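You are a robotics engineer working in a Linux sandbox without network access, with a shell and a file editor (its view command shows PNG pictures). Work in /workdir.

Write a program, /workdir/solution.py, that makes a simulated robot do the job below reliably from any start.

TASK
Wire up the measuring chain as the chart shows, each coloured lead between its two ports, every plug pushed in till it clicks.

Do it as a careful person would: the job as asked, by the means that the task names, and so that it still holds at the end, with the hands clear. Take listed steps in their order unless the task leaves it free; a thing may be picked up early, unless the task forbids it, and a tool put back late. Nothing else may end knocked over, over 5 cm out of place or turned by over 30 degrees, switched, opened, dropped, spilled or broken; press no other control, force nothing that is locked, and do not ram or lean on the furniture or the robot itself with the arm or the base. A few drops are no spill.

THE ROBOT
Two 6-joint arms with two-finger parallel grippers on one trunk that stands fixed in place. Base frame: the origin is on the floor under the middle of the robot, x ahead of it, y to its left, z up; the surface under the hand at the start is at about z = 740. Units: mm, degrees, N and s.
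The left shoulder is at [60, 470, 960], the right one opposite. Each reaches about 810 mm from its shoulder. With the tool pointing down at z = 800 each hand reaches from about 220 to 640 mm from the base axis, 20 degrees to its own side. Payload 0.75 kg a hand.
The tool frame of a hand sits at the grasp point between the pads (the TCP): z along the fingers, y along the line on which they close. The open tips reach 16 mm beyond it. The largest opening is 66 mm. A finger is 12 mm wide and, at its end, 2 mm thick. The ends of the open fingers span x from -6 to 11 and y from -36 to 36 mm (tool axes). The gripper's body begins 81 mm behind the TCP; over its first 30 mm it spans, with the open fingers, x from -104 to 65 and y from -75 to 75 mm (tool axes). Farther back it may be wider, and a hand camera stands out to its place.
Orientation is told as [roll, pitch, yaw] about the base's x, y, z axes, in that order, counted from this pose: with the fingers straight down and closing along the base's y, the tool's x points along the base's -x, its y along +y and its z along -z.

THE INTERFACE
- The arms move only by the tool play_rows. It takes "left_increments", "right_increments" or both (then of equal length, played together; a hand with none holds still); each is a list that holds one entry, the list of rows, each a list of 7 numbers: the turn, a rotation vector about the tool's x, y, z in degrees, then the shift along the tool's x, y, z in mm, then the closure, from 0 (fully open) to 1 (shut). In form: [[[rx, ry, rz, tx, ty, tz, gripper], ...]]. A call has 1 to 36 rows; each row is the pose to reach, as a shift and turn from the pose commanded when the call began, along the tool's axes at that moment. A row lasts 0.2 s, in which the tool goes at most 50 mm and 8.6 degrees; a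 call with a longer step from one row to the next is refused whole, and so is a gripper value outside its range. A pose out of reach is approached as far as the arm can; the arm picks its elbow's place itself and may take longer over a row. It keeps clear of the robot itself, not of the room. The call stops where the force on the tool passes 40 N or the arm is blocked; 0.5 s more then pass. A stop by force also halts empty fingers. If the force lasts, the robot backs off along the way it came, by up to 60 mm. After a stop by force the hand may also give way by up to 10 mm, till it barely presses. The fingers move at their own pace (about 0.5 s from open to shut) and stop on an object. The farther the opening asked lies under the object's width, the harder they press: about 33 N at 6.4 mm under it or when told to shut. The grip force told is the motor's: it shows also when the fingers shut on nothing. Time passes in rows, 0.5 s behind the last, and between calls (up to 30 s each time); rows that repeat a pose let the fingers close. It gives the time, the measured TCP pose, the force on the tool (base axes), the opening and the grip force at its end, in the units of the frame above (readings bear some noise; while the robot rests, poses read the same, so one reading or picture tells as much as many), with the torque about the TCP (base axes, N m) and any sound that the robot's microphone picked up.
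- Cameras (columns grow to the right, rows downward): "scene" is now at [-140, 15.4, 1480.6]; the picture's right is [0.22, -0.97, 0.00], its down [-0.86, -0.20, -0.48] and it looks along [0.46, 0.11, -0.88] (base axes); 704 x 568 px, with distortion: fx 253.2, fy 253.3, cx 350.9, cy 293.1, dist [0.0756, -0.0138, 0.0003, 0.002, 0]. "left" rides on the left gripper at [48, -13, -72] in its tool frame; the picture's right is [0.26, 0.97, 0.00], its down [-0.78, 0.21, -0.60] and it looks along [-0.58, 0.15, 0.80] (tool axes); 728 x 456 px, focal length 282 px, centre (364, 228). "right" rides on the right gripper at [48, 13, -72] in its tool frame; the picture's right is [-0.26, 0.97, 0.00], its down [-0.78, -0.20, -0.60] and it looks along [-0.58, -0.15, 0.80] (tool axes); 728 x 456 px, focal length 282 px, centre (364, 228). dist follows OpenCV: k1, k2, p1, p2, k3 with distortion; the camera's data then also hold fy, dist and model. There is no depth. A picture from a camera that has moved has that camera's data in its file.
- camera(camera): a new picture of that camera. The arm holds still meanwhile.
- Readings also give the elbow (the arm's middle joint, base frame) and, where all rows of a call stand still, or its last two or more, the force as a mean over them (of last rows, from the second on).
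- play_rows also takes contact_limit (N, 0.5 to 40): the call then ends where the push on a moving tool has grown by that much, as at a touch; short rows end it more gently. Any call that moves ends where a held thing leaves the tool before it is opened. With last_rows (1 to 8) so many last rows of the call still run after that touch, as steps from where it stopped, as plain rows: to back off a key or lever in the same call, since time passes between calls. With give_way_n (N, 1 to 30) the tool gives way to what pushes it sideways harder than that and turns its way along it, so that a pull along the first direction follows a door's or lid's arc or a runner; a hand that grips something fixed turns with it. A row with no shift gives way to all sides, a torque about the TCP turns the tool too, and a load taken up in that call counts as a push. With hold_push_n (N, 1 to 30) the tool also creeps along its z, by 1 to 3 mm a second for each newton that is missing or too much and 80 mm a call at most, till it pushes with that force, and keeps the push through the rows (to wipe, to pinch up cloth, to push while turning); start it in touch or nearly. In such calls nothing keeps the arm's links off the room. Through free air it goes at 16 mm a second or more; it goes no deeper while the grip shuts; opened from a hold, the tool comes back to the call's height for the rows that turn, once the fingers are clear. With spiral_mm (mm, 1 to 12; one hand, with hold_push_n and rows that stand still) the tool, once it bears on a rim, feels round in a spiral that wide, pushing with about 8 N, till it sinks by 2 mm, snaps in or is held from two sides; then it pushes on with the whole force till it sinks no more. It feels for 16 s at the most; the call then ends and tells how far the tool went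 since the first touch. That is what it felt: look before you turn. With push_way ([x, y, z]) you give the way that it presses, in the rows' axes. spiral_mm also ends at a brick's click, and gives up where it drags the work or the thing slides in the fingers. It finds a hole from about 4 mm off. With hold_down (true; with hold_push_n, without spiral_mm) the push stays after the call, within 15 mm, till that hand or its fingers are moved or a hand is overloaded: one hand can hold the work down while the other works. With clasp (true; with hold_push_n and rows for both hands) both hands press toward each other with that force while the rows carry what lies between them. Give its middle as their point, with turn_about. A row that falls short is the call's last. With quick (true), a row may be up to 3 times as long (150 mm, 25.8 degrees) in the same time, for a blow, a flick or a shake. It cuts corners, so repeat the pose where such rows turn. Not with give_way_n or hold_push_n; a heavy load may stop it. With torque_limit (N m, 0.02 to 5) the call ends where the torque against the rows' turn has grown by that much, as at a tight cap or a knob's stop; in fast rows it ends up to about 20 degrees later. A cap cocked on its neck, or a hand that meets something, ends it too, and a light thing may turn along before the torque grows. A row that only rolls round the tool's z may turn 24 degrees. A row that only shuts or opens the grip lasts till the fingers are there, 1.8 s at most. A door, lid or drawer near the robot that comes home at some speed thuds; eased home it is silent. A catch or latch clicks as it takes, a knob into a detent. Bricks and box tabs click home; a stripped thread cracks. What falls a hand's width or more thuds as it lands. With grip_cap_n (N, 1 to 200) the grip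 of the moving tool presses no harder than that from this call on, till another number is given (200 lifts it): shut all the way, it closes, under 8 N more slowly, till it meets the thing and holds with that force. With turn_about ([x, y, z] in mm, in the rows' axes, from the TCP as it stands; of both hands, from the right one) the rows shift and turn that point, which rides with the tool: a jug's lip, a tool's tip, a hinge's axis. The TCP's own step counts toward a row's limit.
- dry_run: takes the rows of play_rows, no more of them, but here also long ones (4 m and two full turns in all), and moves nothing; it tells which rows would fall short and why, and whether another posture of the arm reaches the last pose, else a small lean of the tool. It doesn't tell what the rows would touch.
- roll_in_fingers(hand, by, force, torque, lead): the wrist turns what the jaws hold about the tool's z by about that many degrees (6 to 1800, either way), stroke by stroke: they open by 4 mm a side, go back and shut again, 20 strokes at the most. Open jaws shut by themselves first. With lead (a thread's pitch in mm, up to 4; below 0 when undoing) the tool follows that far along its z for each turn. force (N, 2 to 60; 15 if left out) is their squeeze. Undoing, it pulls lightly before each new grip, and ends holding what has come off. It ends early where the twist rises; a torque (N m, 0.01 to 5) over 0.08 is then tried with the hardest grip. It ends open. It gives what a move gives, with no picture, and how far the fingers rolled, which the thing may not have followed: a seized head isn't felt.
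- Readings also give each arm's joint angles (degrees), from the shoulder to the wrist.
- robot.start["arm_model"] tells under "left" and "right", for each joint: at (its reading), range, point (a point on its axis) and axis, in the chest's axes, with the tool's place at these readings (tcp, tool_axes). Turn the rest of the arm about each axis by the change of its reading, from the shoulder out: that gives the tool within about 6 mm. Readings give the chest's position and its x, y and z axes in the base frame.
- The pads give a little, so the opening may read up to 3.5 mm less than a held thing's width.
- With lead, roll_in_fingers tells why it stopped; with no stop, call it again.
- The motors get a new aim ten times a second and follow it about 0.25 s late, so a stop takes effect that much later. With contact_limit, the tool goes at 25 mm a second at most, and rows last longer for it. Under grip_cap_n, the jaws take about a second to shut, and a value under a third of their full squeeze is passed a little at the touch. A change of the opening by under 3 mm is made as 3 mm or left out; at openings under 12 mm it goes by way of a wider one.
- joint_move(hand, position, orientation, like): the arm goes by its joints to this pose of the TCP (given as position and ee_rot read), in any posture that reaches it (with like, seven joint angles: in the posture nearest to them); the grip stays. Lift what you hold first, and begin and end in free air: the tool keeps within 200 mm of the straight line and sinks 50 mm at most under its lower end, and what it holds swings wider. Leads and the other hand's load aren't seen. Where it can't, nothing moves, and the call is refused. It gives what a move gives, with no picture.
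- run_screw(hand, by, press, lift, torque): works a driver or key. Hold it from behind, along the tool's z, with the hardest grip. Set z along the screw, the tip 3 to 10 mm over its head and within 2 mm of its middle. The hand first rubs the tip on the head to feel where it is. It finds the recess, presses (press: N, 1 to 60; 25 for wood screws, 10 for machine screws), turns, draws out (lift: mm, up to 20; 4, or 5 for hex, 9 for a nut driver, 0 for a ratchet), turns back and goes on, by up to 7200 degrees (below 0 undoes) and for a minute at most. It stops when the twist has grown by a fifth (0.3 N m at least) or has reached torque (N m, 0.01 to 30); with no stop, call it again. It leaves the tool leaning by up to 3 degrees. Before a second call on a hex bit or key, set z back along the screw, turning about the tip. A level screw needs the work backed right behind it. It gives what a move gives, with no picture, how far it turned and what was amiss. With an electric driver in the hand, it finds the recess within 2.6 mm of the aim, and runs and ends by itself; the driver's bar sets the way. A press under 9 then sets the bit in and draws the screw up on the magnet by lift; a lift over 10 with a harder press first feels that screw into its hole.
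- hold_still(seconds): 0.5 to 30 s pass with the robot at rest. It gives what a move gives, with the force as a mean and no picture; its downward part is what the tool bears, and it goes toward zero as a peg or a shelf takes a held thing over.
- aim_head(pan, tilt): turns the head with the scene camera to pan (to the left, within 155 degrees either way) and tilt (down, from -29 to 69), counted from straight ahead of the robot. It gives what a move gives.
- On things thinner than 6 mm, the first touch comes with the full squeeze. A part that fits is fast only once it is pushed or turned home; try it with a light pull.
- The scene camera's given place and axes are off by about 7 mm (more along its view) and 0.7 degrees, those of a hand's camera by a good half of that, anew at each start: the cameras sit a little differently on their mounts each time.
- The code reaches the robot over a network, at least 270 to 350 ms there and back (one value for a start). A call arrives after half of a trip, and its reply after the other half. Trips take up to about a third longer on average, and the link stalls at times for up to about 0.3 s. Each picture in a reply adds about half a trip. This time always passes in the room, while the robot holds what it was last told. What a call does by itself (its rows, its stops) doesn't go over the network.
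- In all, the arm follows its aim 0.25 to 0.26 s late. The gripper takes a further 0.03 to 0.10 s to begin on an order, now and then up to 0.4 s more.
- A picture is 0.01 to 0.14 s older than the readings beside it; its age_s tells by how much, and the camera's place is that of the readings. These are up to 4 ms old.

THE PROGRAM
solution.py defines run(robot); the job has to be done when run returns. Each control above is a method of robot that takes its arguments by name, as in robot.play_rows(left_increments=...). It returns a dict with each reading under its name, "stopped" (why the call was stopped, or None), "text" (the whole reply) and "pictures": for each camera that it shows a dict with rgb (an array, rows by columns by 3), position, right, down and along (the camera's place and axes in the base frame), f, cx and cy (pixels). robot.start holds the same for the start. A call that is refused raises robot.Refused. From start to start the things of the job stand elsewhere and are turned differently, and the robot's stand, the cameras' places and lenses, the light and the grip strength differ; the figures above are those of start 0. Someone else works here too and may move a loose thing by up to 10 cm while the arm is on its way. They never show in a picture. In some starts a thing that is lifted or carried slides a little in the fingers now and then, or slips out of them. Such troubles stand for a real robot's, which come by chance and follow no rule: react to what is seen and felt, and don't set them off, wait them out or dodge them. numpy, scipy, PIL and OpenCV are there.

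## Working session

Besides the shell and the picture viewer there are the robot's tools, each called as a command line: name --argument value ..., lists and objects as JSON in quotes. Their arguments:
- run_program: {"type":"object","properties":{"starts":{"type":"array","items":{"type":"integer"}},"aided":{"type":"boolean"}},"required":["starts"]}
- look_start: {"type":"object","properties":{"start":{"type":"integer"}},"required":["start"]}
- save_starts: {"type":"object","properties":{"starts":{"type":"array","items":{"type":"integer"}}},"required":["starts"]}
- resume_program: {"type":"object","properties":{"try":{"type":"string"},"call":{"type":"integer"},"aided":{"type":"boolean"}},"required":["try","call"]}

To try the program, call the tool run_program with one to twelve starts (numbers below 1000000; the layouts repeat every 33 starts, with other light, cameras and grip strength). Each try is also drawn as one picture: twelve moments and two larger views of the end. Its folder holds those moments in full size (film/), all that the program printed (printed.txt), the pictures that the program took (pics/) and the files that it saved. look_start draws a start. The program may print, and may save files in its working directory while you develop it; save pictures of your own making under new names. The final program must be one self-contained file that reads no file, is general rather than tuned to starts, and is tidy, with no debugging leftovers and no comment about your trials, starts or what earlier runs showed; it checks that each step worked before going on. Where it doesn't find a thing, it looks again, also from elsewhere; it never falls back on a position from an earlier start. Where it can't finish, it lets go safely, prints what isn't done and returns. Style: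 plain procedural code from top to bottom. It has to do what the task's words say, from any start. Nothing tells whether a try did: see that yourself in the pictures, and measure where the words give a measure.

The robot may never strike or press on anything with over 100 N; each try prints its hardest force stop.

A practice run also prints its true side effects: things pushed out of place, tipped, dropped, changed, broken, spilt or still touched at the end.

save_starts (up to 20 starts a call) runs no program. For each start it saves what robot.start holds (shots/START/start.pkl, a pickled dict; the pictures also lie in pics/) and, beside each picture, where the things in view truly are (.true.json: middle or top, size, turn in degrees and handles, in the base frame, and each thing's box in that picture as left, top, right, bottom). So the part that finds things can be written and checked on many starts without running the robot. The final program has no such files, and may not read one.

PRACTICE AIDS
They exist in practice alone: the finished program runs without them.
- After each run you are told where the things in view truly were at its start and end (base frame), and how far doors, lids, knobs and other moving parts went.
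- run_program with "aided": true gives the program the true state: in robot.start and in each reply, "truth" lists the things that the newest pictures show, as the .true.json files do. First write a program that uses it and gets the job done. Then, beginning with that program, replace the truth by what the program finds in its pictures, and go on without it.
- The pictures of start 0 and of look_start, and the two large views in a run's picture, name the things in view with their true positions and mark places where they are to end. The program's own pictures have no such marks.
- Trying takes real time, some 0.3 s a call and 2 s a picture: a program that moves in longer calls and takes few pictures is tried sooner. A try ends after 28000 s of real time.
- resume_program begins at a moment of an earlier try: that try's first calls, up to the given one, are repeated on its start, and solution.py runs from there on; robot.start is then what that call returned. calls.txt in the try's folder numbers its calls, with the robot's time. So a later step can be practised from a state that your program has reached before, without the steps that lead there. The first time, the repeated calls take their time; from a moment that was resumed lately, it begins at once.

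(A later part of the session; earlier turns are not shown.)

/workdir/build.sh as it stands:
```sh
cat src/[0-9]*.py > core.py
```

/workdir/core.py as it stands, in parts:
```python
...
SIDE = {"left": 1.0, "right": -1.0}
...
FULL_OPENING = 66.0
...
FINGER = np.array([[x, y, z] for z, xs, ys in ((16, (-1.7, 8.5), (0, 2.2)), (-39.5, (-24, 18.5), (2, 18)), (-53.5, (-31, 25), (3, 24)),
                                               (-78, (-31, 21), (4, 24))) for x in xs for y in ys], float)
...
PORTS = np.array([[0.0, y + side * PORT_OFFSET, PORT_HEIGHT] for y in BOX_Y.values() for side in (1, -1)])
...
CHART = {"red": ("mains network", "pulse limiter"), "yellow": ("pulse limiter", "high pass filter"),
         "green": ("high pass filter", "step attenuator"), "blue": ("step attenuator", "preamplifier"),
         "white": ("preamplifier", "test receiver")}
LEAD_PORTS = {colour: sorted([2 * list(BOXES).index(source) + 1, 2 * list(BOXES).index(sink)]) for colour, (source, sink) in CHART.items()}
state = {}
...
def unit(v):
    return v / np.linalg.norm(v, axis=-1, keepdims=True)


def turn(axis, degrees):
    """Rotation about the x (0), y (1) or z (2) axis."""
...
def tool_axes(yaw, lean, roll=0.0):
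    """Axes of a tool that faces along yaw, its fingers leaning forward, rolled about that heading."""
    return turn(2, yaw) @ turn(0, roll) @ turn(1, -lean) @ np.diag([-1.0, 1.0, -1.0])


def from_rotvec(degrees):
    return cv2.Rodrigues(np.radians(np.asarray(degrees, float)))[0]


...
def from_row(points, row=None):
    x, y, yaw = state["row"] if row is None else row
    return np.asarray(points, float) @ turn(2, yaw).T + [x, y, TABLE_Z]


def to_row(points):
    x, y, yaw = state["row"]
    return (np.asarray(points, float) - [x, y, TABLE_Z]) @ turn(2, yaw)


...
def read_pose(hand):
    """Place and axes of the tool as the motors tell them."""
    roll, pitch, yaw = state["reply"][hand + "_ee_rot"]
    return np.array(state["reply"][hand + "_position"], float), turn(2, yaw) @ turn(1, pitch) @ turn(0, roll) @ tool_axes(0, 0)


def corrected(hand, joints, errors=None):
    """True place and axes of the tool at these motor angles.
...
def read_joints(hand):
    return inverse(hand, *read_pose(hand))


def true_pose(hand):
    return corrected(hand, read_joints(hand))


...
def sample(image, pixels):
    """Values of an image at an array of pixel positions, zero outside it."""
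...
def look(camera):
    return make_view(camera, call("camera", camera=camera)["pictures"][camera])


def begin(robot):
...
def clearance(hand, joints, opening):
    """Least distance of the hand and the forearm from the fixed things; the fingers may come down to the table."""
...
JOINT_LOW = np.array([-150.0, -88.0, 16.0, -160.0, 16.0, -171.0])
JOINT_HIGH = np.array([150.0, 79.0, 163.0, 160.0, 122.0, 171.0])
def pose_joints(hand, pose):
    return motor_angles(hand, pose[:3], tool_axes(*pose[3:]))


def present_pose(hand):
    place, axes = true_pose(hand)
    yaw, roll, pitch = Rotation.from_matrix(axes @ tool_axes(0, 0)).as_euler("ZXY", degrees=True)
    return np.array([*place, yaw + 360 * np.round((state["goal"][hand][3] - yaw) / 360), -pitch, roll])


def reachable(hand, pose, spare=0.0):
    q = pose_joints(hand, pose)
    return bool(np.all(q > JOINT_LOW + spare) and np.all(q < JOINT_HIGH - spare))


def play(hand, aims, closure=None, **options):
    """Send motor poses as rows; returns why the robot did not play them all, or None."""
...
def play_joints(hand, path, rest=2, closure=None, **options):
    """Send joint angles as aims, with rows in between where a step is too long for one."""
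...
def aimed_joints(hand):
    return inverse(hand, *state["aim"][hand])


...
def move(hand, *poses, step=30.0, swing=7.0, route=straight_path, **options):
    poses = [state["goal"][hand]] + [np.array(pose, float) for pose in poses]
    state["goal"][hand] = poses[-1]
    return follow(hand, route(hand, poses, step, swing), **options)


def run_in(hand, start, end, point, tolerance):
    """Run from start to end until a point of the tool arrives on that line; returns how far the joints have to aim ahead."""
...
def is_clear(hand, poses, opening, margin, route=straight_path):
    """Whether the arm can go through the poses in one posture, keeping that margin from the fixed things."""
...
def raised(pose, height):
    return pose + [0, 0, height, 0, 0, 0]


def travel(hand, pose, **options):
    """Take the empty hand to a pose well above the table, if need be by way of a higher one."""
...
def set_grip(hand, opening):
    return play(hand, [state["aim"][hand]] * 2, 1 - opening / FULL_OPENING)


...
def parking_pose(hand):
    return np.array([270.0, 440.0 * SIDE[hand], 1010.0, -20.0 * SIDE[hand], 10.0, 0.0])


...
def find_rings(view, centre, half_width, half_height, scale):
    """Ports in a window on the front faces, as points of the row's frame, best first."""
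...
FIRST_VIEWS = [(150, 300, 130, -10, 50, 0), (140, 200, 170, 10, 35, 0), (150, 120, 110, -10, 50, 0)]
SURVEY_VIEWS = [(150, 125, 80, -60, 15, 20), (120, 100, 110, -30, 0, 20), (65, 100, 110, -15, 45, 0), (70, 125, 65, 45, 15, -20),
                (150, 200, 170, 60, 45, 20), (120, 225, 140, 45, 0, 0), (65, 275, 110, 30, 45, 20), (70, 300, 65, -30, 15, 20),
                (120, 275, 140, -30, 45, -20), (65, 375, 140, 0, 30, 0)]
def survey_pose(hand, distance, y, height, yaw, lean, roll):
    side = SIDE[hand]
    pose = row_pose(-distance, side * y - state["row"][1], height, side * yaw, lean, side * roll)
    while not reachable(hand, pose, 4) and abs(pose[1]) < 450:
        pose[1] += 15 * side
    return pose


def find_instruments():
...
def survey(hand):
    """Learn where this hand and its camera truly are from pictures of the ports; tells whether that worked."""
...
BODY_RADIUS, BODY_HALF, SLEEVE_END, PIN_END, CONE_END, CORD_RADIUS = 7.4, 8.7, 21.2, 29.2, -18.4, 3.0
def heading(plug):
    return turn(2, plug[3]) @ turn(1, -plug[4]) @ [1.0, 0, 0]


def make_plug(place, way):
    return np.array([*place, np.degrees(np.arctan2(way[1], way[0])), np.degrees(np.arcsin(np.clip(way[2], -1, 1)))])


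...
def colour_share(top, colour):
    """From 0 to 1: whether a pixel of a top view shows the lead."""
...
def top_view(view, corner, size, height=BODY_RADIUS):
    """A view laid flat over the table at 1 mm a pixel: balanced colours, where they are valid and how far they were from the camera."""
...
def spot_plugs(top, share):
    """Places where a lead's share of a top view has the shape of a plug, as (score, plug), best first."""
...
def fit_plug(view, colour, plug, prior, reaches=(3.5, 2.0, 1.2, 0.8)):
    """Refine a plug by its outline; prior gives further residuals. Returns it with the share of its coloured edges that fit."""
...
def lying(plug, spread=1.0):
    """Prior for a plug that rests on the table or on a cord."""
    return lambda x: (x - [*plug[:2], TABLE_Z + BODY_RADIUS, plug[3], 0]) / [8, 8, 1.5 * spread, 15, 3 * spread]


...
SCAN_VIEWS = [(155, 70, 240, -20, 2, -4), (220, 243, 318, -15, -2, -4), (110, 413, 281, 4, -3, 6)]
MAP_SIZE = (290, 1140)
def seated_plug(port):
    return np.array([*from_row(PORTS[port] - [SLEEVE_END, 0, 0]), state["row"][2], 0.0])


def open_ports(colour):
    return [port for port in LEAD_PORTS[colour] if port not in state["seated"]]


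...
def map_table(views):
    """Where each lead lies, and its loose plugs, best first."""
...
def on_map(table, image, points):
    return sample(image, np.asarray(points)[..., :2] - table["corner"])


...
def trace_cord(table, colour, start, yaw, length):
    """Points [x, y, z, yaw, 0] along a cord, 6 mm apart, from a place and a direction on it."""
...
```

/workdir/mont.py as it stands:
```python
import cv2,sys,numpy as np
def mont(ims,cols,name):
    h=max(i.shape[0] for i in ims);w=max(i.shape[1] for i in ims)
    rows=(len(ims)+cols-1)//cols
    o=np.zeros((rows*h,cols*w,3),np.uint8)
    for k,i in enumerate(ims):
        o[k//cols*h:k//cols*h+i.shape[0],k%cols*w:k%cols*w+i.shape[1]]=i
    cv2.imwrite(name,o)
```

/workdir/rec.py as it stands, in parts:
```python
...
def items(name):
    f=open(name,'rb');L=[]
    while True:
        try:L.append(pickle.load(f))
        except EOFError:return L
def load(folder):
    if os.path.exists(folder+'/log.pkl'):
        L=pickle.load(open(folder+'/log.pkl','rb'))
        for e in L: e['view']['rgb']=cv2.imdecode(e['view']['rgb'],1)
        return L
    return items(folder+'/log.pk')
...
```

```bash
cd /workdir; ls src; grep -n "def " core.py | wc -l; python3 -c "import core"; cat >> rec.py <<'E'
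def pixels(folder,L,idx):
    F=sorted((f for f in glob.glob(folder+'/pics/*.png') if not os.path.basename(f).startswith('000_')),key=lambda f:int(os.path.basename(f).split('_')[0]))
    F=F[len(F)-len(L):] if len(F)>len(L) else F
    out=[]
    for i in idx:
        v=dict(L[i]['view'])
        if 'rgb' not in v:
            assert v['camera'] in F[i],(F[i],v['camera']);v['rgb']=np.ascontiguousarray(cv2.imread(F[i])[...,::-1])
        out.append(v)
    return out
E
cat > src/50_plan.py <<'E'
# ---------------------------------------------------------------- choosing what to do
# A grip tells the hand, its target (a plug or a place on a cord), and how the tool is turned from the target's heading.

STIFFNESS = np.array([77.0, 288.0, 284.0, 50.0, 110.0, 30.0])
HARDEST_PUSH = 33.0
LOOK_GAP, SEATED_GAP = 28.0, SLEEVE_END - PIN_END
PLUGGING_LEANS = (32, 26, 38, 20, 14, 8)


def grip_point(lean, roll, opening, radius):
    """Where, in tool axes, the middle of a lying thing is when the lower fingertip is just above the table."""
    axes = tool_axes(0, lean)
    tip = FINGER[:4] @ axes.T
    depth = (radius - 0.9 - (opening / 2 + 1) * abs(np.sin(np.radians(roll)))) / np.cos(np.radians(roll))
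    return axes.T @ [tip[:, 0].mean() - 0.5, 0, tip[:, 2].min() + depth]


def tool_pose(place, point, yaw, lean, roll):
    """The pose that brings a point of the tool to a place."""
    return np.array([*(place - tool_axes(yaw, lean, roll) @ point), yaw, lean, roll])


def grip_pose(grip, target):
    return tool_pose(target[:3], grip["point"], target[3] + grip["turned"], grip["lean"], grip["roll"])


def plugging_pose(place, held, roll, gap):
    """The pose in which a held plug points straight at the port at this place, its pin that far from the face."""
    point, way = held
    axes = tool_axes(state["row"][2], np.degrees(np.arctan2(way[2], -way[0])), roll)
    inward = turn(2, state["row"][2])[:, 0]
    axes = from_rotvec(np.degrees(np.cross(axes @ way, inward))) @ axes
    yaw, roll, pitch = Rotation.from_matrix(axes @ tool_axes(0, 0)).as_euler("ZXY", degrees=True)
    return tool_pose(place - gap * inward, point + PIN_END * way, yaw, -pitch, roll)


def ideal_hold(point, lean):
    return point, tool_axes(0, lean)[0]


def wind_up(hand, joints, point):
    """How far the aims of the soft joints have to lead for each newton that a point of the tool pushes into the row."""
    def depth(q):
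        place, axes = corrected(hand, q)
        return to_row(place + axes @ point)[0]
    levers = np.array([depth(joints + 0.01 * axis) - depth(joints) for axis in np.eye(6)]) / np.radians(0.01) / 1000
    return np.degrees(levers / STIFFNESS)


def plugging_ways(port):
    """For each hand and lean that can push a plug into a port: the cost and the roll."""
    ways = {}
    for hand in HANDS:
        for lean in PLUGGING_LEANS:
            held = ideal_hold(grip_point(lean, 0, 0, BODY_RADIUS), lean)
            for roll in (0, 12, -12, 24, -24):
                poses = [plugging_pose(from_row(PORTS[port]), held, roll, gap) for gap in (LOOK_GAP + 10, SEATED_GAP)]
                joints = pose_joints(hand, poses[1])
                pushed = joints + HARDEST_PUSH * wind_up(hand, joints, held[0])
                spare = min(np.min(joints - JOINT_LOW), np.min(JOINT_HIGH - joints))
                if spare > 4 and abs(joints[3]) < 100 and np.all((pushed > JOINT_LOW) & (pushed < JOINT_HIGH)) and is_clear(hand, poses, 26, 6):
                    cost = 0.04 * abs(lean - 32) + 0.03 * abs(roll) + 0.06 * max(22 - spare, 0) + abs(joints[3]) / 200
                    ways[hand, lean] = min(ways.get((hand, lean), (np.inf, 0)), (cost, roll))
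    return ways


def finger_room(table, colour, target, turned, radius):
    """The opening for a grip on a target, and a cost for what lies in the fingers' way."""
    along, aside = np.meshgrid(np.arange(-7.0, 8, 2), np.arange(-22.0, 22.5))
    points = target[:3] + np.dstack([along, aside, 0 * along]) @ turn(2, target[3] + turned).T
    off_axis = np.abs(np.cross(points - target[:3], heading(target))[..., 2])
    others = np.max([on_map(table, table["shares"][other], points) for other in CHART if other != colour], axis=0)
    blocked = np.sum((others > 0.6) | ((on_map(table, table["taken"], points) > 0.6) & (off_axis > radius + 3.5)), axis=1) >= 2
    slant = np.radians(turned)
    width = radius / abs(np.cos(slant)) + 7 * abs(np.tan(slant))
    room = np.min(np.abs(aside[blocked, 0]), initial=23) - width
    return 2 * (width + np.clip(room - 4.5, 2.6, 5.6)), np.interp(room, (0, 3, 7, 10.5), (9, 3, 0.6, 0))


def make_grips(table, colour, target, radius, turns, leans, rolls):
    """All grips of these kinds within reach, with their costs."""
    grips = []
    for turned in turns:
        widest, cost = finger_room(table, colour, target, turned, radius)
        for hand, lean, roll in ((hand, lean, roll) for hand in HANDS for lean in leans for roll in rolls):
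            opening = widest if roll == 0 else min(widest, 2 * radius + 7 + 8 * abs(np.sin(np.radians(turned))))
            grip = {"hand": hand, "colour": colour, "target": target, "radius": radius, "turned": turned, "lean": lean, "roll": roll,
                    "opening": opening, "point": grip_point(lean, roll, opening, radius)}
            failed = sum(1.0 + 1.5 * (hand == old["hand"] and abs(lean - old["lean"]) < 10) for old in state["failures"]
                         if old["colour"] == colour and np.linalg.norm(old["target"][:2] - target[:2]) < 15)
            grip["cost"] = cost + failed + 0.11 * abs(roll) + 2 * abs(np.sin(np.radians(turned)))
            if reachable(hand, grip_pose(grip, target), 5):
                grips.append(grip)
    return grips


def can_take(grip, target, margin):
    pose = grip_pose(grip, target)
    return is_clear(grip["hand"], [pose, raised(pose, 45)], grip["opening"], margin)


def carry_route(hand, start, ends):
    """Poses that take a held plug from the table to the ends, over whatever is in the way, or None."""
    swing = (ends[0][3] - start[3] + 180) % 360 - 180
    for swing in [swing] + [swing - 360 * np.sign(swing)] * (abs(swing) > 120):
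        turned = [end + [0, 0, 0, start[3] + swing - ends[0][3], 0, 0] for end in ends]
        for lift in (62, 45, 95, 130):
            route = [raised(start, lift), raised(turned[0], max(start[2] + lift - turned[0][2], 0))] + turned
            if is_clear(hand, route[:2], 14, 8) and is_clear(hand, route[1:], 14, 3) and reachable(hand, raised(start, lift / 2)):
                return route
    return None


def looking_poses(hand, port, held, roll):
    """The way to where the camera sees the port between the fingers."""
    aside = plugging_pose(from_row(PORTS[port] - [0, 8 * SIDE[hand], 0]), held, roll, LOOK_GAP)
    return [raised(plugging_pose(from_row(PORTS[port]), held, roll, LOOK_GAP + 18), 18), aside]


def plan_plugging(table, colour, plug, port, ways):
    """The best grip that takes a plug straight to its port, or None."""
    grips = [grip for grip in make_grips(table, colour, plug, BODY_RADIUS, [0], PLUGGING_LEANS, (0, 7, -7, 13, -13)) if (grip["hand"], grip["lean"]) in ways]
    for grip in grips:
        cost, grip["plugging roll"] = ways[grip["hand"], grip["lean"]]
        grip.update(cost=grip["cost"] + cost, port=port)
    for grip in sorted(grips, key=lambda grip: grip["cost"]):
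        ends = looking_poses(grip["hand"], port, ideal_hold(grip["point"], grip["lean"]), grip["plugging roll"])
        if can_take(grip, plug, 5) and carry_route(grip["hand"], grip_pose(grip, plug), ends):
            return grip
    return None


def resting_places(table, colour, target, port):
    """Places on the table to lay a plug for another grip, best first, as (cost, plug)."""
    places = np.array([[*from_row([x, PORTS[port][1] + y, BODY_RADIUS]), state["row"][2] + yaw, 0]
                       for x in range(-200, -70, 20) for y in range(-325, 326, 25) for yaw in (0, 30, -30, 60, -60, 90, -90)])
    ways = np.stack([np.cos(np.radians(places[:, 3])), np.sin(np.radians(places[:, 3]))], axis=1)
    space = on_map(table, table["space"], places[:, None, :2] + ways[:, None] * np.array([-35.0, -15, 0, 15, 28])[:, None]).min(axis=1)
    cost = (np.linalg.norm(places[:, :2] - target[:2], axis=1) / 250 + np.abs(to_row(places[:, :3])[:, 1] - PORTS[port][1]) / 400
            + np.abs((places[:, 3] - target[3] + 180) % 360 - 180) / 180 + np.abs(places[:, 3]) / 150 + np.interp(space, (0, 15, 40), (5, 2, 0)))
    for anchor in set(LEAD_PORTS[colour]) & state["seated"]:
        stretch = np.linalg.norm(places[:, :2] - 35 * ways - from_row(PORTS[anchor] - [55, 0, 0])[:2], axis=1)
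        cost += np.maximum(stretch - np.linalg.norm(PORTS[anchor] - PORTS[port]) - 20, 0) / 10
    return [(cost[i], places[i]) for i in np.argsort(cost)[:700]]


def easy_to_plug(plug, ways):
    """Whether a hand could take a plug from there to its port, even if it comes to lie a little askew."""
    for (hand, lean), (cost, _) in ways.items():
        point = grip_point(lean, 0, 0, BODY_RADIUS)
        poses = [tool_pose(plug[:3], point, plug[3] + askew, lean, 0) for askew in (0, 25, -25)]
        if cost < min(ways.values())[0] + 0.6 and all(reachable(hand, pose, 8) for pose in poses):
            if all(clearance(hand, pose_joints(hand, pose), 26) > 12 for pose in poses):
                return True
    return False


def plan_shift(table, colour, plug, cord, port, ways):
    """The best grip on a plug, or on the cord that leads away from it, and a place to lay it; or None."""
    grips = []
    if plug is not None:
        grips = make_grips(table, colour, plug, BODY_RADIUS, (0, 180, 25, -25, 155, -155), (0, 15, -15, 30, -30), (0, 8, -8, 15, -15))
    for number in range(3, len(cord), 3):
        for grip in make_grips(table, colour, cord[number] + [0, 0, 0, 180, 0], CORD_RADIUS, (0, 180), (0, 20, -20), [0]):
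            grips.append(dict(grip, cost=grip["cost"] + 2 + number / 10))
    for grip in grips:
        grip["cost"] += 0.01 * abs(grip["lean"] - 15) + 0.3 * (abs(grip["turned"]) > 90) + max(abs(pose_joints(grip["hand"], grip_pose(grip, grip["target"]))[3]) - 70, 0) / 40
    places, easy, tried = resting_places(table, colour, cord[0] if plug is None else plug, port), {}, 0
    for grip in sorted(grips, key=lambda grip: grip["cost"]):
        if tried == 40 or not can_take(grip, grip["target"], 5):
            continue
        tried, routes = tried + 1, 0
        for number, (cost, place) in enumerate(places):
            end = tool_pose(place[:3] + [0, 0, grip["radius"] - BODY_RADIUS + 1.5], grip["point"], place[3] + 180 * (abs(grip["turned"]) > 90), grip["lean"], 0)
            if routes == 6 or not reachable(grip["hand"], end, 6) or np.linalg.norm(place[:2] - grip["target"][:2]) < 25:
                continue
            if number not in easy:
                easy[number] = easy_to_plug(place, ways)
            if easy[number] and clearance(grip["hand"], pose_joints(grip["hand"], end), 26) > 10:
                routes += 1
                if carry_route(grip["hand"], grip_pose(grip, grip["target"]), [end]):
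                    return dict(grip, cost=grip["cost"] + 2 + 0.3 * cost, port=port, end=end)
    return None


def lost_end(table, colour):
    """The cord from that end of a lead whose plug cannot be made out."""
    thick = cv2.blur(table["shares"][colour], (5, 5)) > 0.8
    count, labels, sizes, _ = cv2.connectedComponentsWithStats(thick.astype(np.uint8))
    if count < 2:
        return []
    pixels = np.argwhere(labels == 1 + sizes[1:, cv2.CC_STAT_AREA].argmax())[:, ::-1] + table["corner"]
    seed = pixels[np.linalg.norm(pixels - pixels.mean(axis=0), axis=1).argmin()]
    near = pixels[np.linalg.norm(pixels - seed, axis=1) < 15]
    x, y = np.linalg.eigh(np.cov(near.T) if len(near) > 2 else np.eye(2))[1][:, 1]
    halves = [trace_cord(table, colour, near.mean(axis=0), np.degrees(np.arctan2(y, x)) + side, 500) for side in (0, 180)]
    known = [plug for _, plug in table["plugs"][colour]] + [seated_plug(port) for port in LEAD_PORTS[colour] if port in state["seated"]]
    cords = [[point + [0, 0, 0, 180, 0] for point in half[::-1]] + other for half, other in (halves, halves[::-1])]
    return max(cords, key=lambda cord: min((np.linalg.norm(cord[0][:2] - plug[:2]) for plug in known), default=0) if cord else -1)[:30]


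def pairings(table, colour):
    """Which loose plug may go to which port, as (cost, plug, port); the cord stays free of loops if the right plug goes right, and first."""
    ports = open_ports(colour)
    plugs = [plug for _, plug in table["plugs"][colour]][:len(ports)]
    if len(plugs) < len(ports):
        return [(3.0, plug, ports[-1]) for plug in plugs] + [(6.0 if plugs else 0.0, None, ports[-1])]
    if len(plugs) == 1:
        return [(0.0, plugs[0], ports[0])]
    plugs.sort(key=lambda plug, way=heading(plugs[0]) + heading(plugs[1]): np.cross(plug[:3], way)[2])
    if colour in state["meant"]:
        place, port = state["meant"][colour]
        plugs.sort(key=lambda plug: np.linalg.norm(plug[:2] - place[:2]))
        return [(0.0, plugs[0], port), (4.0, plugs[1], sum(ports) - port)]
    return [(0.0, plugs[1], ports[1]), (3.0, plugs[0], ports[0])]


def covering(table, colour):
    """How much of the other loose leads this one's loop would come to lie on."""
    left, right = (int(from_row(PORTS[port])[1] - table["corner"][1]) for port in LEAD_PORTS[colour])
    return sum(table["shares"][other][right - 10:left + 10, -170:].sum() for other in CHART if other != colour and open_ports(other)) / 900


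def choose_grip(table):
    """The next thing to do: a lead that is begun is finished first, and those near the instruments go before the others."""
    tasks = []
    for colour in CHART:
        if open_ports(colour):
            begun = len(open_ports(colour)) == 1 or colour in state["meant"]
            base = min(covering(table, colour), 4) - 6 * begun + 0.5 * sum(old["colour"] == colour for old in state["failures"])
            tasks += [(base + cost, colour, plug, port) for cost, plug, port in pairings(table, colour)]
    best, least = None, np.inf
    for cost, colour, plug, port in sorted(tasks, key=lambda task: task[0]):
        if cost >= least:
            break
        ways = plugging_ways(port)
        grip = plan_plugging(table, colour, plug, port, ways) if plug is not None else None
        if ways and (grip is None or grip["cost"] > 2.5) and cost + 2 < least:
            cord = lost_end(table, colour) if plug is None else trace_cord(table, colour, plug[:3] + CONE_END * heading(plug), plug[3] + 180, 170)
            shift = plan_shift(table, colour, plug, cord, port, ways) if plug is not None or cord else None
            if shift is not None and (grip is None or shift["cost"] < grip["cost"]):
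                grip = shift
        if grip is not None and cost + grip["cost"] < least:
            best, least = grip, cost + grip["cost"]
    return best


E
cat > src/60_handle.py <<'E'
# ---------------------------------------------------------------- taking, laying and plugging

def width(hand):
    return state["reply"][hand + "_width"]


def find_again(view, grip):
    """The grip's target in a view from close above it, or None if it is gone."""
    colour, target = grip["colour"], grip["target"]
    top = top_view(view, target[:2] - 60, (121, 121), grip["radius"])
    share = colour_share(top, colour)
    if grip["radius"] == CORD_RADIUS:
        along, aside = np.meshgrid(np.arange(-6.0, 7, 2), np.arange(-11.0, 12))
        points = target[:3] + np.dstack([along, aside, 0 * along]) @ turn(2, target[3]).T
        profile = np.convolve(sample(share, points[..., :2] - top["corner"]).mean(axis=1), [1, 2, 3, 3, 3, 2, 1], "same") / 15
        best = np.argmax(profile - 0.015 * np.abs(aside[:, 0]))
        return np.array([*points[best, 3], *target[3:]]) if profile[best] > 0.5 else None
    for plug in [target] + [plug for _, plug in spot_plugs(top, share)]:
        plug, fit = fit_plug(view, colour, plug, lying(plug))
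        askew = (plug[3] - target[3] + 180) % 360 - 180
        if fit > 0.65 and np.linalg.norm(plug[:2] - target[:2]) < 10 and abs(askew) < 25:
            return np.array([*plug[:3], target[3] + askew, plug[4]])
    return None


def close_on(hand, start, end, goal, point, tolerance):
    """Come in straight from start by way of end to the goal and shut the fingers there; tells whether the hand got there."""
    lag = run_in(hand, start, end, point, tolerance)
    if lag is None or play_joints(hand, np.linspace(pose_joints(hand, end), pose_joints(hand, goal), 5)[1:] + lag):
        return False
    state["goal"][hand] = goal
    return not set_grip(hand, 0)


def hold_of(hand, plug):
    """Place and heading in tool axes of a plug that the fingers have centred."""
    place, axes = true_pose(hand)
    return axes.T @ (plug[:3] - place) * [1, 0, 1], unit(axes.T @ heading(plug) * [1, 0, 1])


def take(grip):
    """Grip a plug or a cord on the table; returns how it is held, or None."""
    hand = grip["hand"]
    pose = grip_pose(grip, grip["target"])
    height = next(h for h in (120, 90, 65, 45) if h == 45 or is_clear(hand, [raised(pose, h)], FULL_OPENING / 2, 8))
    travel(hand, raised(pose, height), closure=1 - grip["opening"] / FULL_OPENING, rest=0)
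    if move(hand, raised(pose, 42), step=20, rest=3):
        return None
    target = find_again(look(hand), grip)
    if target is None or not can_take(grip, target, 2):
        return None
    pose = grip_pose(grip, target)
    if not close_on(hand, raised(pose, 40), raised(pose, 17), pose, grip["point"], min(grip["opening"] / 2 - grip["radius"] - 1.2, 2.2)):
        return None
    return hold_of(hand, target) if -3.5 < width(hand) - 2 * grip["radius"] < 1.5 else None


def let_go(hand, opening, back=0.0):
    """Open the fingers and lift the hand clear."""
    set_grip(hand, opening)
    pose = state["goal"][hand] = present_pose(hand)
    away = pose - [*from_row([back, 0, 0]) - from_row([0, 0, 0]), 0, 0, 0]
    routes = [[raised(away, height / 2), raised(away, height)] for height in (120, 90, 60)]
    move(hand, *next((route for route in routes if is_clear(hand, route, opening, 3)), routes[-1]), step=20, rest=0)


def carry(hand, ends):
    """Take what the hand holds to the ends; tells whether it is still held there."""
    route = carry_route(hand, state["goal"][hand], ends)
    return route is not None and not move(hand, *route, step=22, rest=3) and width(hand) > 2


def lay_down(hand, held):
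    """Put a plug that cannot be plugged in from this grip back on the table in front of the row."""
    pose = present_pose(hand)
    ends = [tool_pose(from_row([x, to_row(pose[:3])[1], BODY_RADIUS + 6]), held[0], pose[3], pose[4], 0) for x in (-130, -105, -80)]
    for end in ends:
        if is_clear(hand, [pose, raised(end, 45), end], 26, 3):
            move(hand, raised(end, 45), end, step=15)
            return


def refit_hold(view, colour, held):
    """How a plug sits in the fingers now, or None if it is not seen there."""
    place, axes = corrected(view["camera"], view["joints"])

    def prior(x):
        way = axes.T @ heading(x)
        return np.concatenate([(axes.T @ (x[:3] - place) - held[0]) / [2.5, 0.8, 2.5], (way - held[1]) / [0.15, 0.02, 0.15]])

    best = (0.6, None)
    for shift, tilt in [(0, 0), (0, 15), (0, -15), (6, 0), (-6, 0)]:
        way = axes @ turn(1, tilt) @ held[1]
        plug, fit = fit_plug(view, colour, make_plug(place + axes @ held[0] + shift * way, way), prior)
        if fit > best[0]:
            best = fit, (axes.T @ (plug[:3] - place), axes.T @ heading(plug))
        if fit > 0.85:
            break
    return best[1]


def pin_depth(hand, held):
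    place, axes = true_pose(hand)
    return to_row(place + axes @ (held[0] + PIN_END * held[1]))[0]


def push_home(hand, joints, lag, held):
    """Push straight into the row, harder by stages, until the plug clicks; tells whether it did."""
    clicks = state["clicks"]
    lead = wind_up(hand, joints, held[0] + PIN_END * held[1])
    for forces in ((0, 2, 4, 6, 8, 10, 12, 14, 16, 16), (18, 21, 24, 24, 16), (22, 28, HARDEST_PUSH, HARDEST_PUSH, 16)):
        if play_joints(hand, [joints + lag + force * lead for force in forces], rest=1) and state["clicks"] == clicks:
            joints = read_joints(hand)
        if state["clicks"] > clicks or pin_depth(hand, held) < 0.8:
            break
    play_joints(hand, np.linspace(aimed_joints(hand), read_joints(hand), 5)[1:], rest=1)
    state["goal"][hand] = present_pose(hand)
    return state["clicks"] > clicks


def feel_home(hand):
    """Let the robot feel for the socket and push; tells whether the plug clicked."""
    clicks = state["clicks"]
    for force in (20, 27):
        if state["clicks"] == clicks:
            way = true_pose(hand)[1].T @ turn(2, state["row"][2])[:, 0]
            play(hand, [state["aim"][hand]] * 3, hold_push_n=force, spiral_mm=4, push_way=way.tolist())
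            state["aim"][hand] = read_pose(hand)
    state["goal"][hand] = present_pose(hand)
    return state["clicks"] > clicks


def plug_in(grip, held):
    """Take a held plug to its port and push it home. Returns "seated", "doubtful" (in, but no click) or "failed"."""
    hand, port, roll = grip["hand"], grip["port"], grip["plugging roll"]
    if not carry(hand, looking_poses(hand, port, held, roll)):
        return "failed"
    for attempt in range(3):
        view = look(hand)
        seen = refit_hold(view, grip["colour"], held) if width(hand) > 10 else None
        if seen is None:
            break
        held = seen
        rings = [ring for ring in find_rings(view, PORTS[port], 17, 17, 3.0) if np.linalg.norm(ring - PORTS[port]) < 5]
        poses = [plugging_pose(from_row((rings + [PORTS[port]])[0]), held, roll, gap) for gap in (LOOK_GAP, 4.5, -3.0, SEATED_GAP)]
        if not is_clear(hand, poses, 14, 2):
            break
        lag = run_in(hand, poses[0], poses[1], held[0] + PIN_END * held[1], 1.2)
        if lag is not None and np.abs(width(hand) - view["opening"]) < 2:
            joints = pose_joints(hand, poses[2])
            play_joints(hand, np.linspace(pose_joints(hand, poses[1]), joints, 4)[1:] + lag, rest=0)
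            if push_home(hand, joints, lag, held) or (attempt and feel_home(hand)):
                return "seated"
            if pin_depth(hand, held) > 3.5:
                return "seated" if feel_home(hand) else "doubtful"
        move(hand, plugging_pose(from_row(PORTS[port]), held, roll, LOOK_GAP), looking_poses(hand, port, held, roll)[1], step=10, rest=3)
    if width(hand) > 10:
        lay_down(hand, held)
    return "failed"


def act(grip):
    """Carry out a grip to its end and note the outcome."""
    hand, colour = grip["hand"], grip["colour"]
    held = take(grip)
    outcome = "failed"
    if held is not None and "end" in grip:
        if carry(hand, [raised(grip["end"], 12), grip["end"]]):
            outcome, state["meant"][colour] = "shifted", (grip["end"], grip["port"])
    elif held is not None:
        outcome = plug_in(grip, held)
    if outcome == "failed":
        state["failures"].append(grip)
    elif outcome != "shifted":
        state[outcome].add(grip["port"])
    let_go(hand, max(grip["opening"], 2 * grip["radius"] + 10), 30 * (outcome in ("seated", "doubtful")))
    return outcome


E
cat > src/70_run.py <<'E'
# ---------------------------------------------------------------- the job

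def wire_up():
    for hand in HANDS:
        move(hand, parking_pose(hand))
    if not find_instruments():
        return
    for hand in HANDS:
        if not (survey(hand) or survey(hand)):
            return
    for _ in range(40):
        if len(state["seated"]) == 2 * len(CHART):
            return
        grip = choose_grip(map_table(scan()))
        if grip is None:
            return
        act(grip)


def run(robot):
    begin(robot)
    wire_up()
    scan()
E
sh build.sh; cat > devrun.py <<'E'
import sys,time; sys.path.insert(0,'/workdir')
import core,rec,numpy as np
from core import state,to_row
def wrap(name,after):
    f=getattr(core,name)
    def g(*a,**k):
        t=time.process_time();r=f(*a,**k);after(r,time.process_time()-t,*a,**k);return r
    setattr(core,name,g)
def install(robot):
    robot,last=rec.install(vars(core),robot);n=lambda:type(robot).n
    tagged=core.scan
    def scan():
        last['tag']='scan';r=tagged();last['tag']=None;return r
    core.scan=scan
    P=lambda *a:print(*a,flush=True)
    pl=lambda p:np.r_[to_row(p[:3])[:2],p[3]].round().astype(int)
    wrap('survey',lambda r,t,h:P('survey',h,r,state['row'],state['errors'][h][:6],'cpu %.0f'%t))
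    wrap('map_table',lambda r,t,v:P('@%d t=%.0f map %.1fs'%(n(),state['reply']['time'],t),' '.join('%s%s%.1f'%(c[0],pl(p),s) for c in r['plugs'] for s,p in r['plugs'][c])))
    wrap('choose_grip',lambda g,t,tb:P('GRIP %.1fs'%t,g and (g['colour'],g['port'],g['hand'],'r%.0f'%g['radius'],str(pl(g['target'])),'turn',g['turned'],'lean',g['lean'],'roll',g['roll'],g.get('plugging roll'),'op %.0f cost %.1f'%(g['opening'],g['cost']),'end' in g and str(pl(g['end'])))))
    wrap('find_again',lambda r,t,v,g:P('  @%d again'%n(),None if r is None else r-g['target']))
    def ri(lag,t,h,s,e,pt,tol):
        p,a=core.true_pose(h);P('  @%d run_in'%n(),p+a@pt-e[:3]-core.tool_axes(*e[3:])@pt,None if lag is None else lag)
    wrap('run_in',ri)
    wrap('take',lambda r,t,g:P('  @%d take'%n(),core.width(g['hand']),state['reply'][g['hand']+'_gripper_force'],r and r[0]-g['point']))
    ang=lambda w:np.degrees([np.arcsin(w[1]),np.arctan2(w[2],-w[0])])
    wrap('refit_hold',lambda r,t,v,c,h:P('  @%d refit'%n(),r and (str(r[0]-h[0]),str(ang(r[1])-ang(h[1]))),'rings',[str(x-core.PORTS[k]) for k in [np.argmin(np.abs(core.PORTS[:,1]-to_row(core.true_pose(v['camera'])[0])[1]))] for x in core.find_rings(v,core.PORTS[k],17,17,3.)]))
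    wrap('push_home',lambda r,t,h,q,lag,held:P('  @%d push'%n(),r,'depth %.1f'%core.pin_depth(h,held),core.width(h)))
    wrap('feel_home',lambda r,t,h:P('  @%d feel'%n(),r))
    wrap('act',lambda r,t,g:P('  ->',r,sorted(state['seated'])))
    return robot
E
cat > solution.py <<'E'
import sys; sys.path.insert(0,'/workdir')
import devrun,core
def run(robot):
    core.run(devrun.install(robot))
E
cat > t11.py <<'E'
import rec,time,json,pickle,glob
from core import *
np.set_printoptions(suppress=True,linewidth=190,precision=1)
L=rec.load('runs/012_start0');state.update(L[17]['state']);state.update(seated=set(),doubtful=set(),failures=[],meant={})
for h in HANDS: state['errors'][h]=np.zeros(15)
for row in([437,-135,0],[437,25,0],[555,-135,0],[555,25,0]):
    state['row']=np.array(row,float);t=time.time();o=[]
    for p in range(1,11):
        w=plugging_ways(p);k=min(w,key=w.get) if w else None
        o.append('%d:%s'%(p,k and '%s%d/%d %.1f n%d'%(k[0][0],k[1],w[k][1],w[k][0],len(w))))
    print(row,' | '.join(o),round(time.time()-t,1))
    for h in HANDS: print([reachable(h,survey_pose(h,*n),4) and round(clearance(h,pose_joints(h,survey_pose(h,*n)),66)) for n in FIRST_VIEWS+SURVEY_VIEWS+SCAN_VIEWS])
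E
python3 t11.py
```

```text
10_base.py
15_room.py
20_motion.py
30_row.py
35_survey.py
40_plugs.py
45_table.py
84
[437, -135, 0] 1:l32/12 0.6 n4 | 2:l32/0 0.3 n10 | 3:l32/0 0.2 n10 | 4:r32/0 0.2 n10 | 5:r32/0 0.2 n10 | 6:r32/-12 0.6 n5 | 7:r32/-12 0.7 n5 | 8:r32/-24 1.1 n5 | 9:r32/-24 1.2 n5 | 10:r32/-24 1.6 n3 0.9
[25, 88, 11, 16, 69, 48, 39, 73, 85, 39, 48, 52, 85, 117, 196, 158]
[25, 88, 11, 16, 69, 48, 39, 73, 90, 40, 45, 52, 57, 117, 196, 158]
[437, 25, 0] 1:l32/24 1.1 n4 | 2:l32/12 0.9 n5 | 3:l32/12 0.6 n5 | 4:l32/0 0.5 n8 | 5:l32/0 0.2 n10 | 6:r32/0 0.3 n10 | 7:r32/0 0.2 n9 | 8:r32/-12 0.6 n5 | 9:r32/-12 0.6 n5 | 10:r32/-24 1.0 n4 0.9
[25, 88, 11, 16, 69, 48, 39, 73, 90, 40, 42, 52, 56, 117, 196, 158]
[25, 88, 11, 16, 69, 47, 39, 73, 90, 40, 40, 52, 56, 117, 196, 158]
[555, -135, 0] 1:l20/0 0.6 n4 | 2:l32/0 0.3 n5 | 3:l32/0 0.8 n8 | 4:r32/12 0.9 n9 | 5:r32/0 0.3 n5 | 6:r26/0 0.5 n5 | 7:r32/-12 0.6 n5 | 8:r14/0 0.8 n5 | 9:r14/0 0.9 n5 | 10:r20/0 1.3 n4 0.8
[93, 129, 81, 100, 96, 48, 39, 120, 85, 39, 48, 96, 85, 181, 196, 167]
[93, 129, 81, 100, 102, 48, 39, 134, 102, 40, 45, 101, 57, 191, 196, 167]
[555, 25, 0] 1:l32/24 1.0 n4 | 2:l14/0 0.8 n5 | 3:l20/0 0.6 n5 | 4:l32/0 0.2 n5 | 5:l32/0 0.6 n5 | 6:r32/12 1.1 n9 | 7:r32/0 0.5 n5 | 8:r26/0 0.4 n5 | 9:r20/0 0.6 n5 | 10:r26/-12 0.9 n4 0.8
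[93, 129, 81, 100, 103, 48, 39, 136, 104, 40, 42, 96, 56, 191, 196, 167]
[93, 129, 81, 100, 102, 47, 39, 136, 97, 40, 40, 94, 56, 191, 196, 167]
```

run_program --starts '[0,10]' --aided true

```text
start 0: the program crashed; ended at 168 s after 70 calls; force stops 0; side effects: none; picture: runs/018_start0/film.png
truly, at the start (base frame, mm): red coaxial lead middle [231.0, 223.0, 743.0]; red coaxial plug middle [236.0, 349.0, 747.0], turned 98.0 degrees; yellow coaxial lead middle [303.0, -257.0, 743.0]; yellow coaxial plug middle [247.0, -156.0, 747.0], turned 48.0 degrees; yellow coaxial plug middle [290.0, -144.0, 747.0], turned -174.0 degrees; green coaxial lead middle [397.0, 210.0, 743.0]; green coaxial plug middle [374.0, 365.0, 747.0], turned 169.0 degrees; green coaxial plug middle [418.0, 367.0, 747.0], turned 83.0 degrees; blue coaxial lead middle [267.0, -16.0, 743.0]; blue coaxial plug middle [240.0, 95.0, 747.0], turned 129.0 degrees; blue coaxial plug middle [284.0, 97.0, 747.0], turned 152.0 degrees; white coaxial lead middle [399.0, -216.0, 743.0]; white coaxial plug middle [354.0, -99.0, 747.0], turned 160.0 degrees; white coaxial plug middle [390.0, -90.0, 747.0], turned 35.0 degrees; wiring chart middle [685.0, 26.0, 898.0], turned -84.0 degrees
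truly, at the end (base frame, mm): red coaxial lead middle [231.0, 223.0, 743.0]; red coaxial plug middle [236.0, 349.0, 747.0], turned 98.0 degrees; yellow coaxial lead middle [303.0, -257.0, 743.0]; yellow coaxial plug middle [247.0, -156.0, 747.0], turned 48.0 degrees; yellow coaxial plug middle [290.0, -144.0, 747.0], turned -174.0 degrees; green coaxial lead middle [397.0, 210.0, 743.0]; green coaxial plug middle [374.0, 365.0, 747.0], turned 169.0 degrees; green coaxial plug middle [418.0, 367.0, 747.0], turned 83.0 degrees; blue coaxial lead middle [267.0, -16.0, 743.0]; blue coaxial plug middle [240.0, 95.0, 747.0], turned 129.0 degrees; blue coaxial plug middle [284.0, 97.0, 747.0], turned 152.0 degrees; white coaxial lead middle [399.0, -216.0, 743.0]; white coaxial plug middle [354.0, -99.0, 747.0], turned 160.0 degrees; white coaxial plug middle [390.0, -90.0, 747.0], turned 35.0 degrees
survey left True [442.6  25.3   0.6] [-1.   0.6  0.2  4.3  0.9  2.3] cpu 4
survey right True [439.1  20.4   0.2] [ 0.9 -0.2 -0.1 -2.8  1.4  0.5] cpu 7
@70 t=167 map 2.4s r[-251  319   99]1.8 r[-208  325   99]1.8 y[-153 -169  110]1.9 y[-196 -181  108]1.9 g[-71 340  91]1.9 g[-27 341  90]1.7 b[-205   69   92]1.9 b[-161   71   92]1.9 w[ -54 -115  104]1.8 w[ -90 -124  102]1.8
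Traceback (most recent call last):
  File "solution.py", line 4, in run
    core.run(devrun.install(robot))
    ~~~~~~~~^^^^^^^^^^^^^^^^^^^^^^^
  File "/workdir/core.py", line 1316, in run
    wire_up()
    ~~~~~~~^^
  File "/workdir/core.py", line 1308, in wire_up
    grip = choose_grip(map_table(scan()))
  File "/workdir/devrun.py", line 7, in g
    t=time.process_time();r=f(*a,**k);after(r,time.process_time()-t,*a,**k);return r
                            ~^^^^^^^^
  File "/workdir/core.py", line 1105, in choose_grip
    grip = plan_plugging(table, colour, plug, port, ways) if plug is not None else None
           ~~~~~~~~~~~~~^^^^^^^^^^^^^^^^^^^^^^^^^^^^^^^^^
  File "/workdir/core.py", line 996, in plan_plugging
    if can_take(grip, plug, 5) and carry_route(grip["hand"], grip_pose(grip, plug), ends):
                                   ~~~~~~~~~~~^^^^^^^^^^^^^^^^^^^^^^^^^^^^^^^^^^^^^^^^^^^
  File "/workdir/core.py", line 973, in carry_route
    for swing in [swing] + [swing - 360 * np.sign(swing)] * (abs(swing) > 120):
                           ~~~~~~~~~~~~~~~~~~~~~~~~~~~~~~~^~~~~~~~~~~~~~~~~~~~
TypeError: can't multiply sequence by non-int of type 'numpy.bool'

start 10: the program crashed; ended at 159 s after 70 calls; force stops 0; side effects: none; picture: runs/018_start10/film.png
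truly, at the start (base frame, mm): red coaxial lead middle [348.0, 297.0, 743.0]; red coaxial plug middle [369.0, 422.0, 747.0], turned 10.0 degrees; red coaxial plug middle [410.0, 407.0, 747.0], turned 48.0 degrees; yellow coaxial lead middle [408.0, -319.0, 743.0]; yellow coaxial plug middle [328.0, -237.0, 747.0], turned 64.0 degrees; yellow coaxial plug middle [364.0, -213.0, 747.0], turned -166.0 degrees; green coaxial lead middle [466.0, 64.0, 743.0]; green coaxial plug middle [460.0, 191.0, 747.0], turned -176.0 degrees; green coaxial plug middle [503.0, 200.0, 747.0], turned 63.0 degrees; blue coaxial lead middle [433.0, -117.0, 743.0]; blue coaxial plug middle [455.0, -36.0, 748.0], turned 160.0 degrees; blue coaxial plug middle [499.0, -27.0, 748.0], turned 110.0 degrees; white coaxial lead middle [486.0, -285.0, 743.0]; white coaxial plug middle [430.0, -172.0, 748.0], turned 176.0 degrees; white coaxial plug middle [472.0, -159.0, 747.0], turned 42.0 degrees
truly, at the end (base frame, mm): red coaxial lead middle [348.0, 297.0, 743.0]; red coaxial plug middle [369.0, 422.0, 747.0], turned 10.0 degrees; red coaxial plug middle [410.0, 407.0, 747.0], turned 48.0 degrees; yellow coaxial lead middle [408.0, -319.0, 743.0]; yellow coaxial plug middle [328.0, -237.0, 747.0], turned 64.0 degrees; yellow coaxial plug middle [364.0, -213.0, 747.0], turned -166.0 degrees; green coaxial lead middle [466.0, 64.0, 743.0]; green coaxial plug middle [460.0, 191.0, 747.0], turned -176.0 degrees; green coaxial plug middle [503.0, 200.0, 747.0], turned 63.0 degrees; blue coaxial lead middle [433.0, -117.0, 743.0]; blue coaxial plug middle [455.0, -36.0, 748.0], turned 160.0 degrees; blue coaxial plug middle [499.0, -27.0, 748.0], turned 110.0 degrees; white coaxial lead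 middle [486.0, -285.0, 743.0]; white coaxial plug middle [430.0, -172.0, 748.0], turned 176.0 degrees; white coaxial plug middle [472.0, -159.0, 747.0], turned 42.0 degrees
survey left True [554.6 -24.3   0.7] [ 1.2  0.  -0.  -1.3 -0.5  3.9] cpu 4
survey right True [548.4 -29.9   0.1] [ 0.  -0.1 -0.3 -0.3 -0.4 -1.2] cpu 7
@70 t=159 map 2.4s r[-136  432   71]1.9 r[-177  447   70]1.8 y[-177 -186  123]1.9 y[-214 -211  122]1.9 g[-85 215 101]1.9 g[-42 224 101]1.8 b[-88 -12 101]1.9 b[-45  -4 100]1.9 w[-114 -147  106]1.8 w[ -72 -135  107]1.8
Traceback (most recent call last):
  File "solution.py", line 4, in run
    core.run(devrun.install(robot))
    ~~~~~~~~^^^^^^^^^^^^^^^^^^^^^^^
  File "/workdir/core.py", line 1316, in run
    wire_up()
    ~~~~~~~^^
  File "/workdir/core.py", line 1308, in wire_up
    grip = choose_grip(map_table(scan()))
  File "/workdir/devrun.py", line 7, in g
    t=time.process_time();r=f(*a,**k);after(r,time.process_time()-t,*a,**k);return r
                            ~^^^^^^^^
  File "/workdir/core.py", line 1105, in choose_grip
    grip = plan_plugging(table, colour, plug, port, ways) if plug is not None else None
           ~~~~~~~~~~~~~^^^^^^^^^^^^^^^^^^^^^^^^^^^^^^^^^
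  File "/workdir/core.py", line 996, in plan_plugging
    if can_take(grip, plug, 5) and carry_route(grip["hand"], grip_pose(grip, plug), ends):
                                   ~~~~~~~~~~~^^^^^^^^^^^^^^^^^^^^^^^^^^^^^^^^^^^^^^^^^^^
  File "/workdir/core.py", line 973, in carry_route
    for swing in [swing] + [swing - 360 * np.sign(swing)] * (abs(swing) > 120):
                           ~~~~~~~~~~~~~~~~~~~~~~~~~~~~~~~^~~~~~~~~~~~~~~~~~~~
TypeError: can't multiply sequence by non-int of type 'numpy.bool'
```

```bash
cd /workdir; wc -l src/*.py core.py; grep -n "^def " core.py | awk '{print $2}' | cut -d'(' -f1 | sort | uniq -d; sed -i 's/\* (abs(swing) > 120):/* int(abs(swing) > 120):/' src/50_plan.py; sh build.sh; cat > tplan.py <<'E'
import rec,time,sys
from core import *
from mont import mont
np.set_printoptions(suppress=True,linewidth=190,precision=1)
def getmap(folder,call):
    L=rec.load('runs/'+folder);i=[k for k,e in enumerate(L) if e['call']==call][0]
    state.clear();state.update(L[i]['state']);state['reply']=L[i]['reply']
    return map_table(rec.pixels('runs/'+folder,L,range(i-5,i+1)))
def mapim(tb,g=None):
    im=np.full(MAP_SIZE[::-1]+(3,),60,np.float32);near=np.full(MAP_SIZE[::-1],np.inf)
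    for v in tb['views']:
        t=top_view(v,tb['corner'],MAP_SIZE);b=t['distance']<near;near[b]=t['distance'][b];im[b]=t['image'][b][:,::-1]*90
    im=np.clip(im,0,255).astype(np.uint8);P=lambda p:tuple(np.round(p[:2]-tb['corner']).astype(int).tolist())
    for c in tb['plugs']:
        for s,p in tb['plugs'][c]: cv2.circle(im,P(p[:3]+30*heading(p)),3,(255,0,255),-1)
    if g:
        cv2.circle(im,P(g['target']),16,(0,255,255),1)
        if 'end' in g: e=g['end'];cv2.arrowedLine(im,P(e),P(e[:3]+30*turn(2,e[3])[:,0]),(0,255,255),1)
    return im.transpose(1,0,2)[::-1,::-1].copy()
pl=lambda p:np.r_[to_row(p[:3])[:2],p[3]].round().astype(int)
def show(g): return g and (g['colour'],g['port'],g['hand'],'r%.0f'%g['radius'],str(pl(g['target'])),'turn',g['turned'],'lean',g['lean'],'roll',g['roll'],g.get('plugging roll'),'op %.0f cost %.1f'%(g['opening'],g['cost']),'end' in g and str(pl(g['end'])))
if __name__=='__main__':
    ims=[]
    for a in sys.argv[1:]:
        f,c=a.split(':');tb=getmap(f,int(c));t=time.time();g=choose_grip(tb);print(a,show(g),round(time.time()-t,1));ims.append(mapim(tb,g))
    mont(ims,1,'v/a.png')
E
python3 tplan.py 018_start0:70 018_start10:70
```

```text
   207 src/10_base.py
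    52 src/15_room.py
   153 src/20_motion.py
   124 src/30_row.py
    48 src/35_survey.py
   201 src/40_plugs.py
    83 src/45_table.py
   247 src/50_plan.py
   179 src/60_handle.py
    23 src/70_run.py
  1317 core.py
  2634 total
018_start0:70 ('yellow', 5, 'right', 'r7', '[-153 -169  110]', 'turn', 0, 'lean', 32, 'roll', 0, 12, 'op 26 cost 1.0', False) 0.5
018_start10:70 ('red', 4, 'left', 'r7', '[-136  432   71]', 'turn', 0, 'lean', 32, 'roll', 0, 0, 'op 26 cost 0.5', False) 0.3
```

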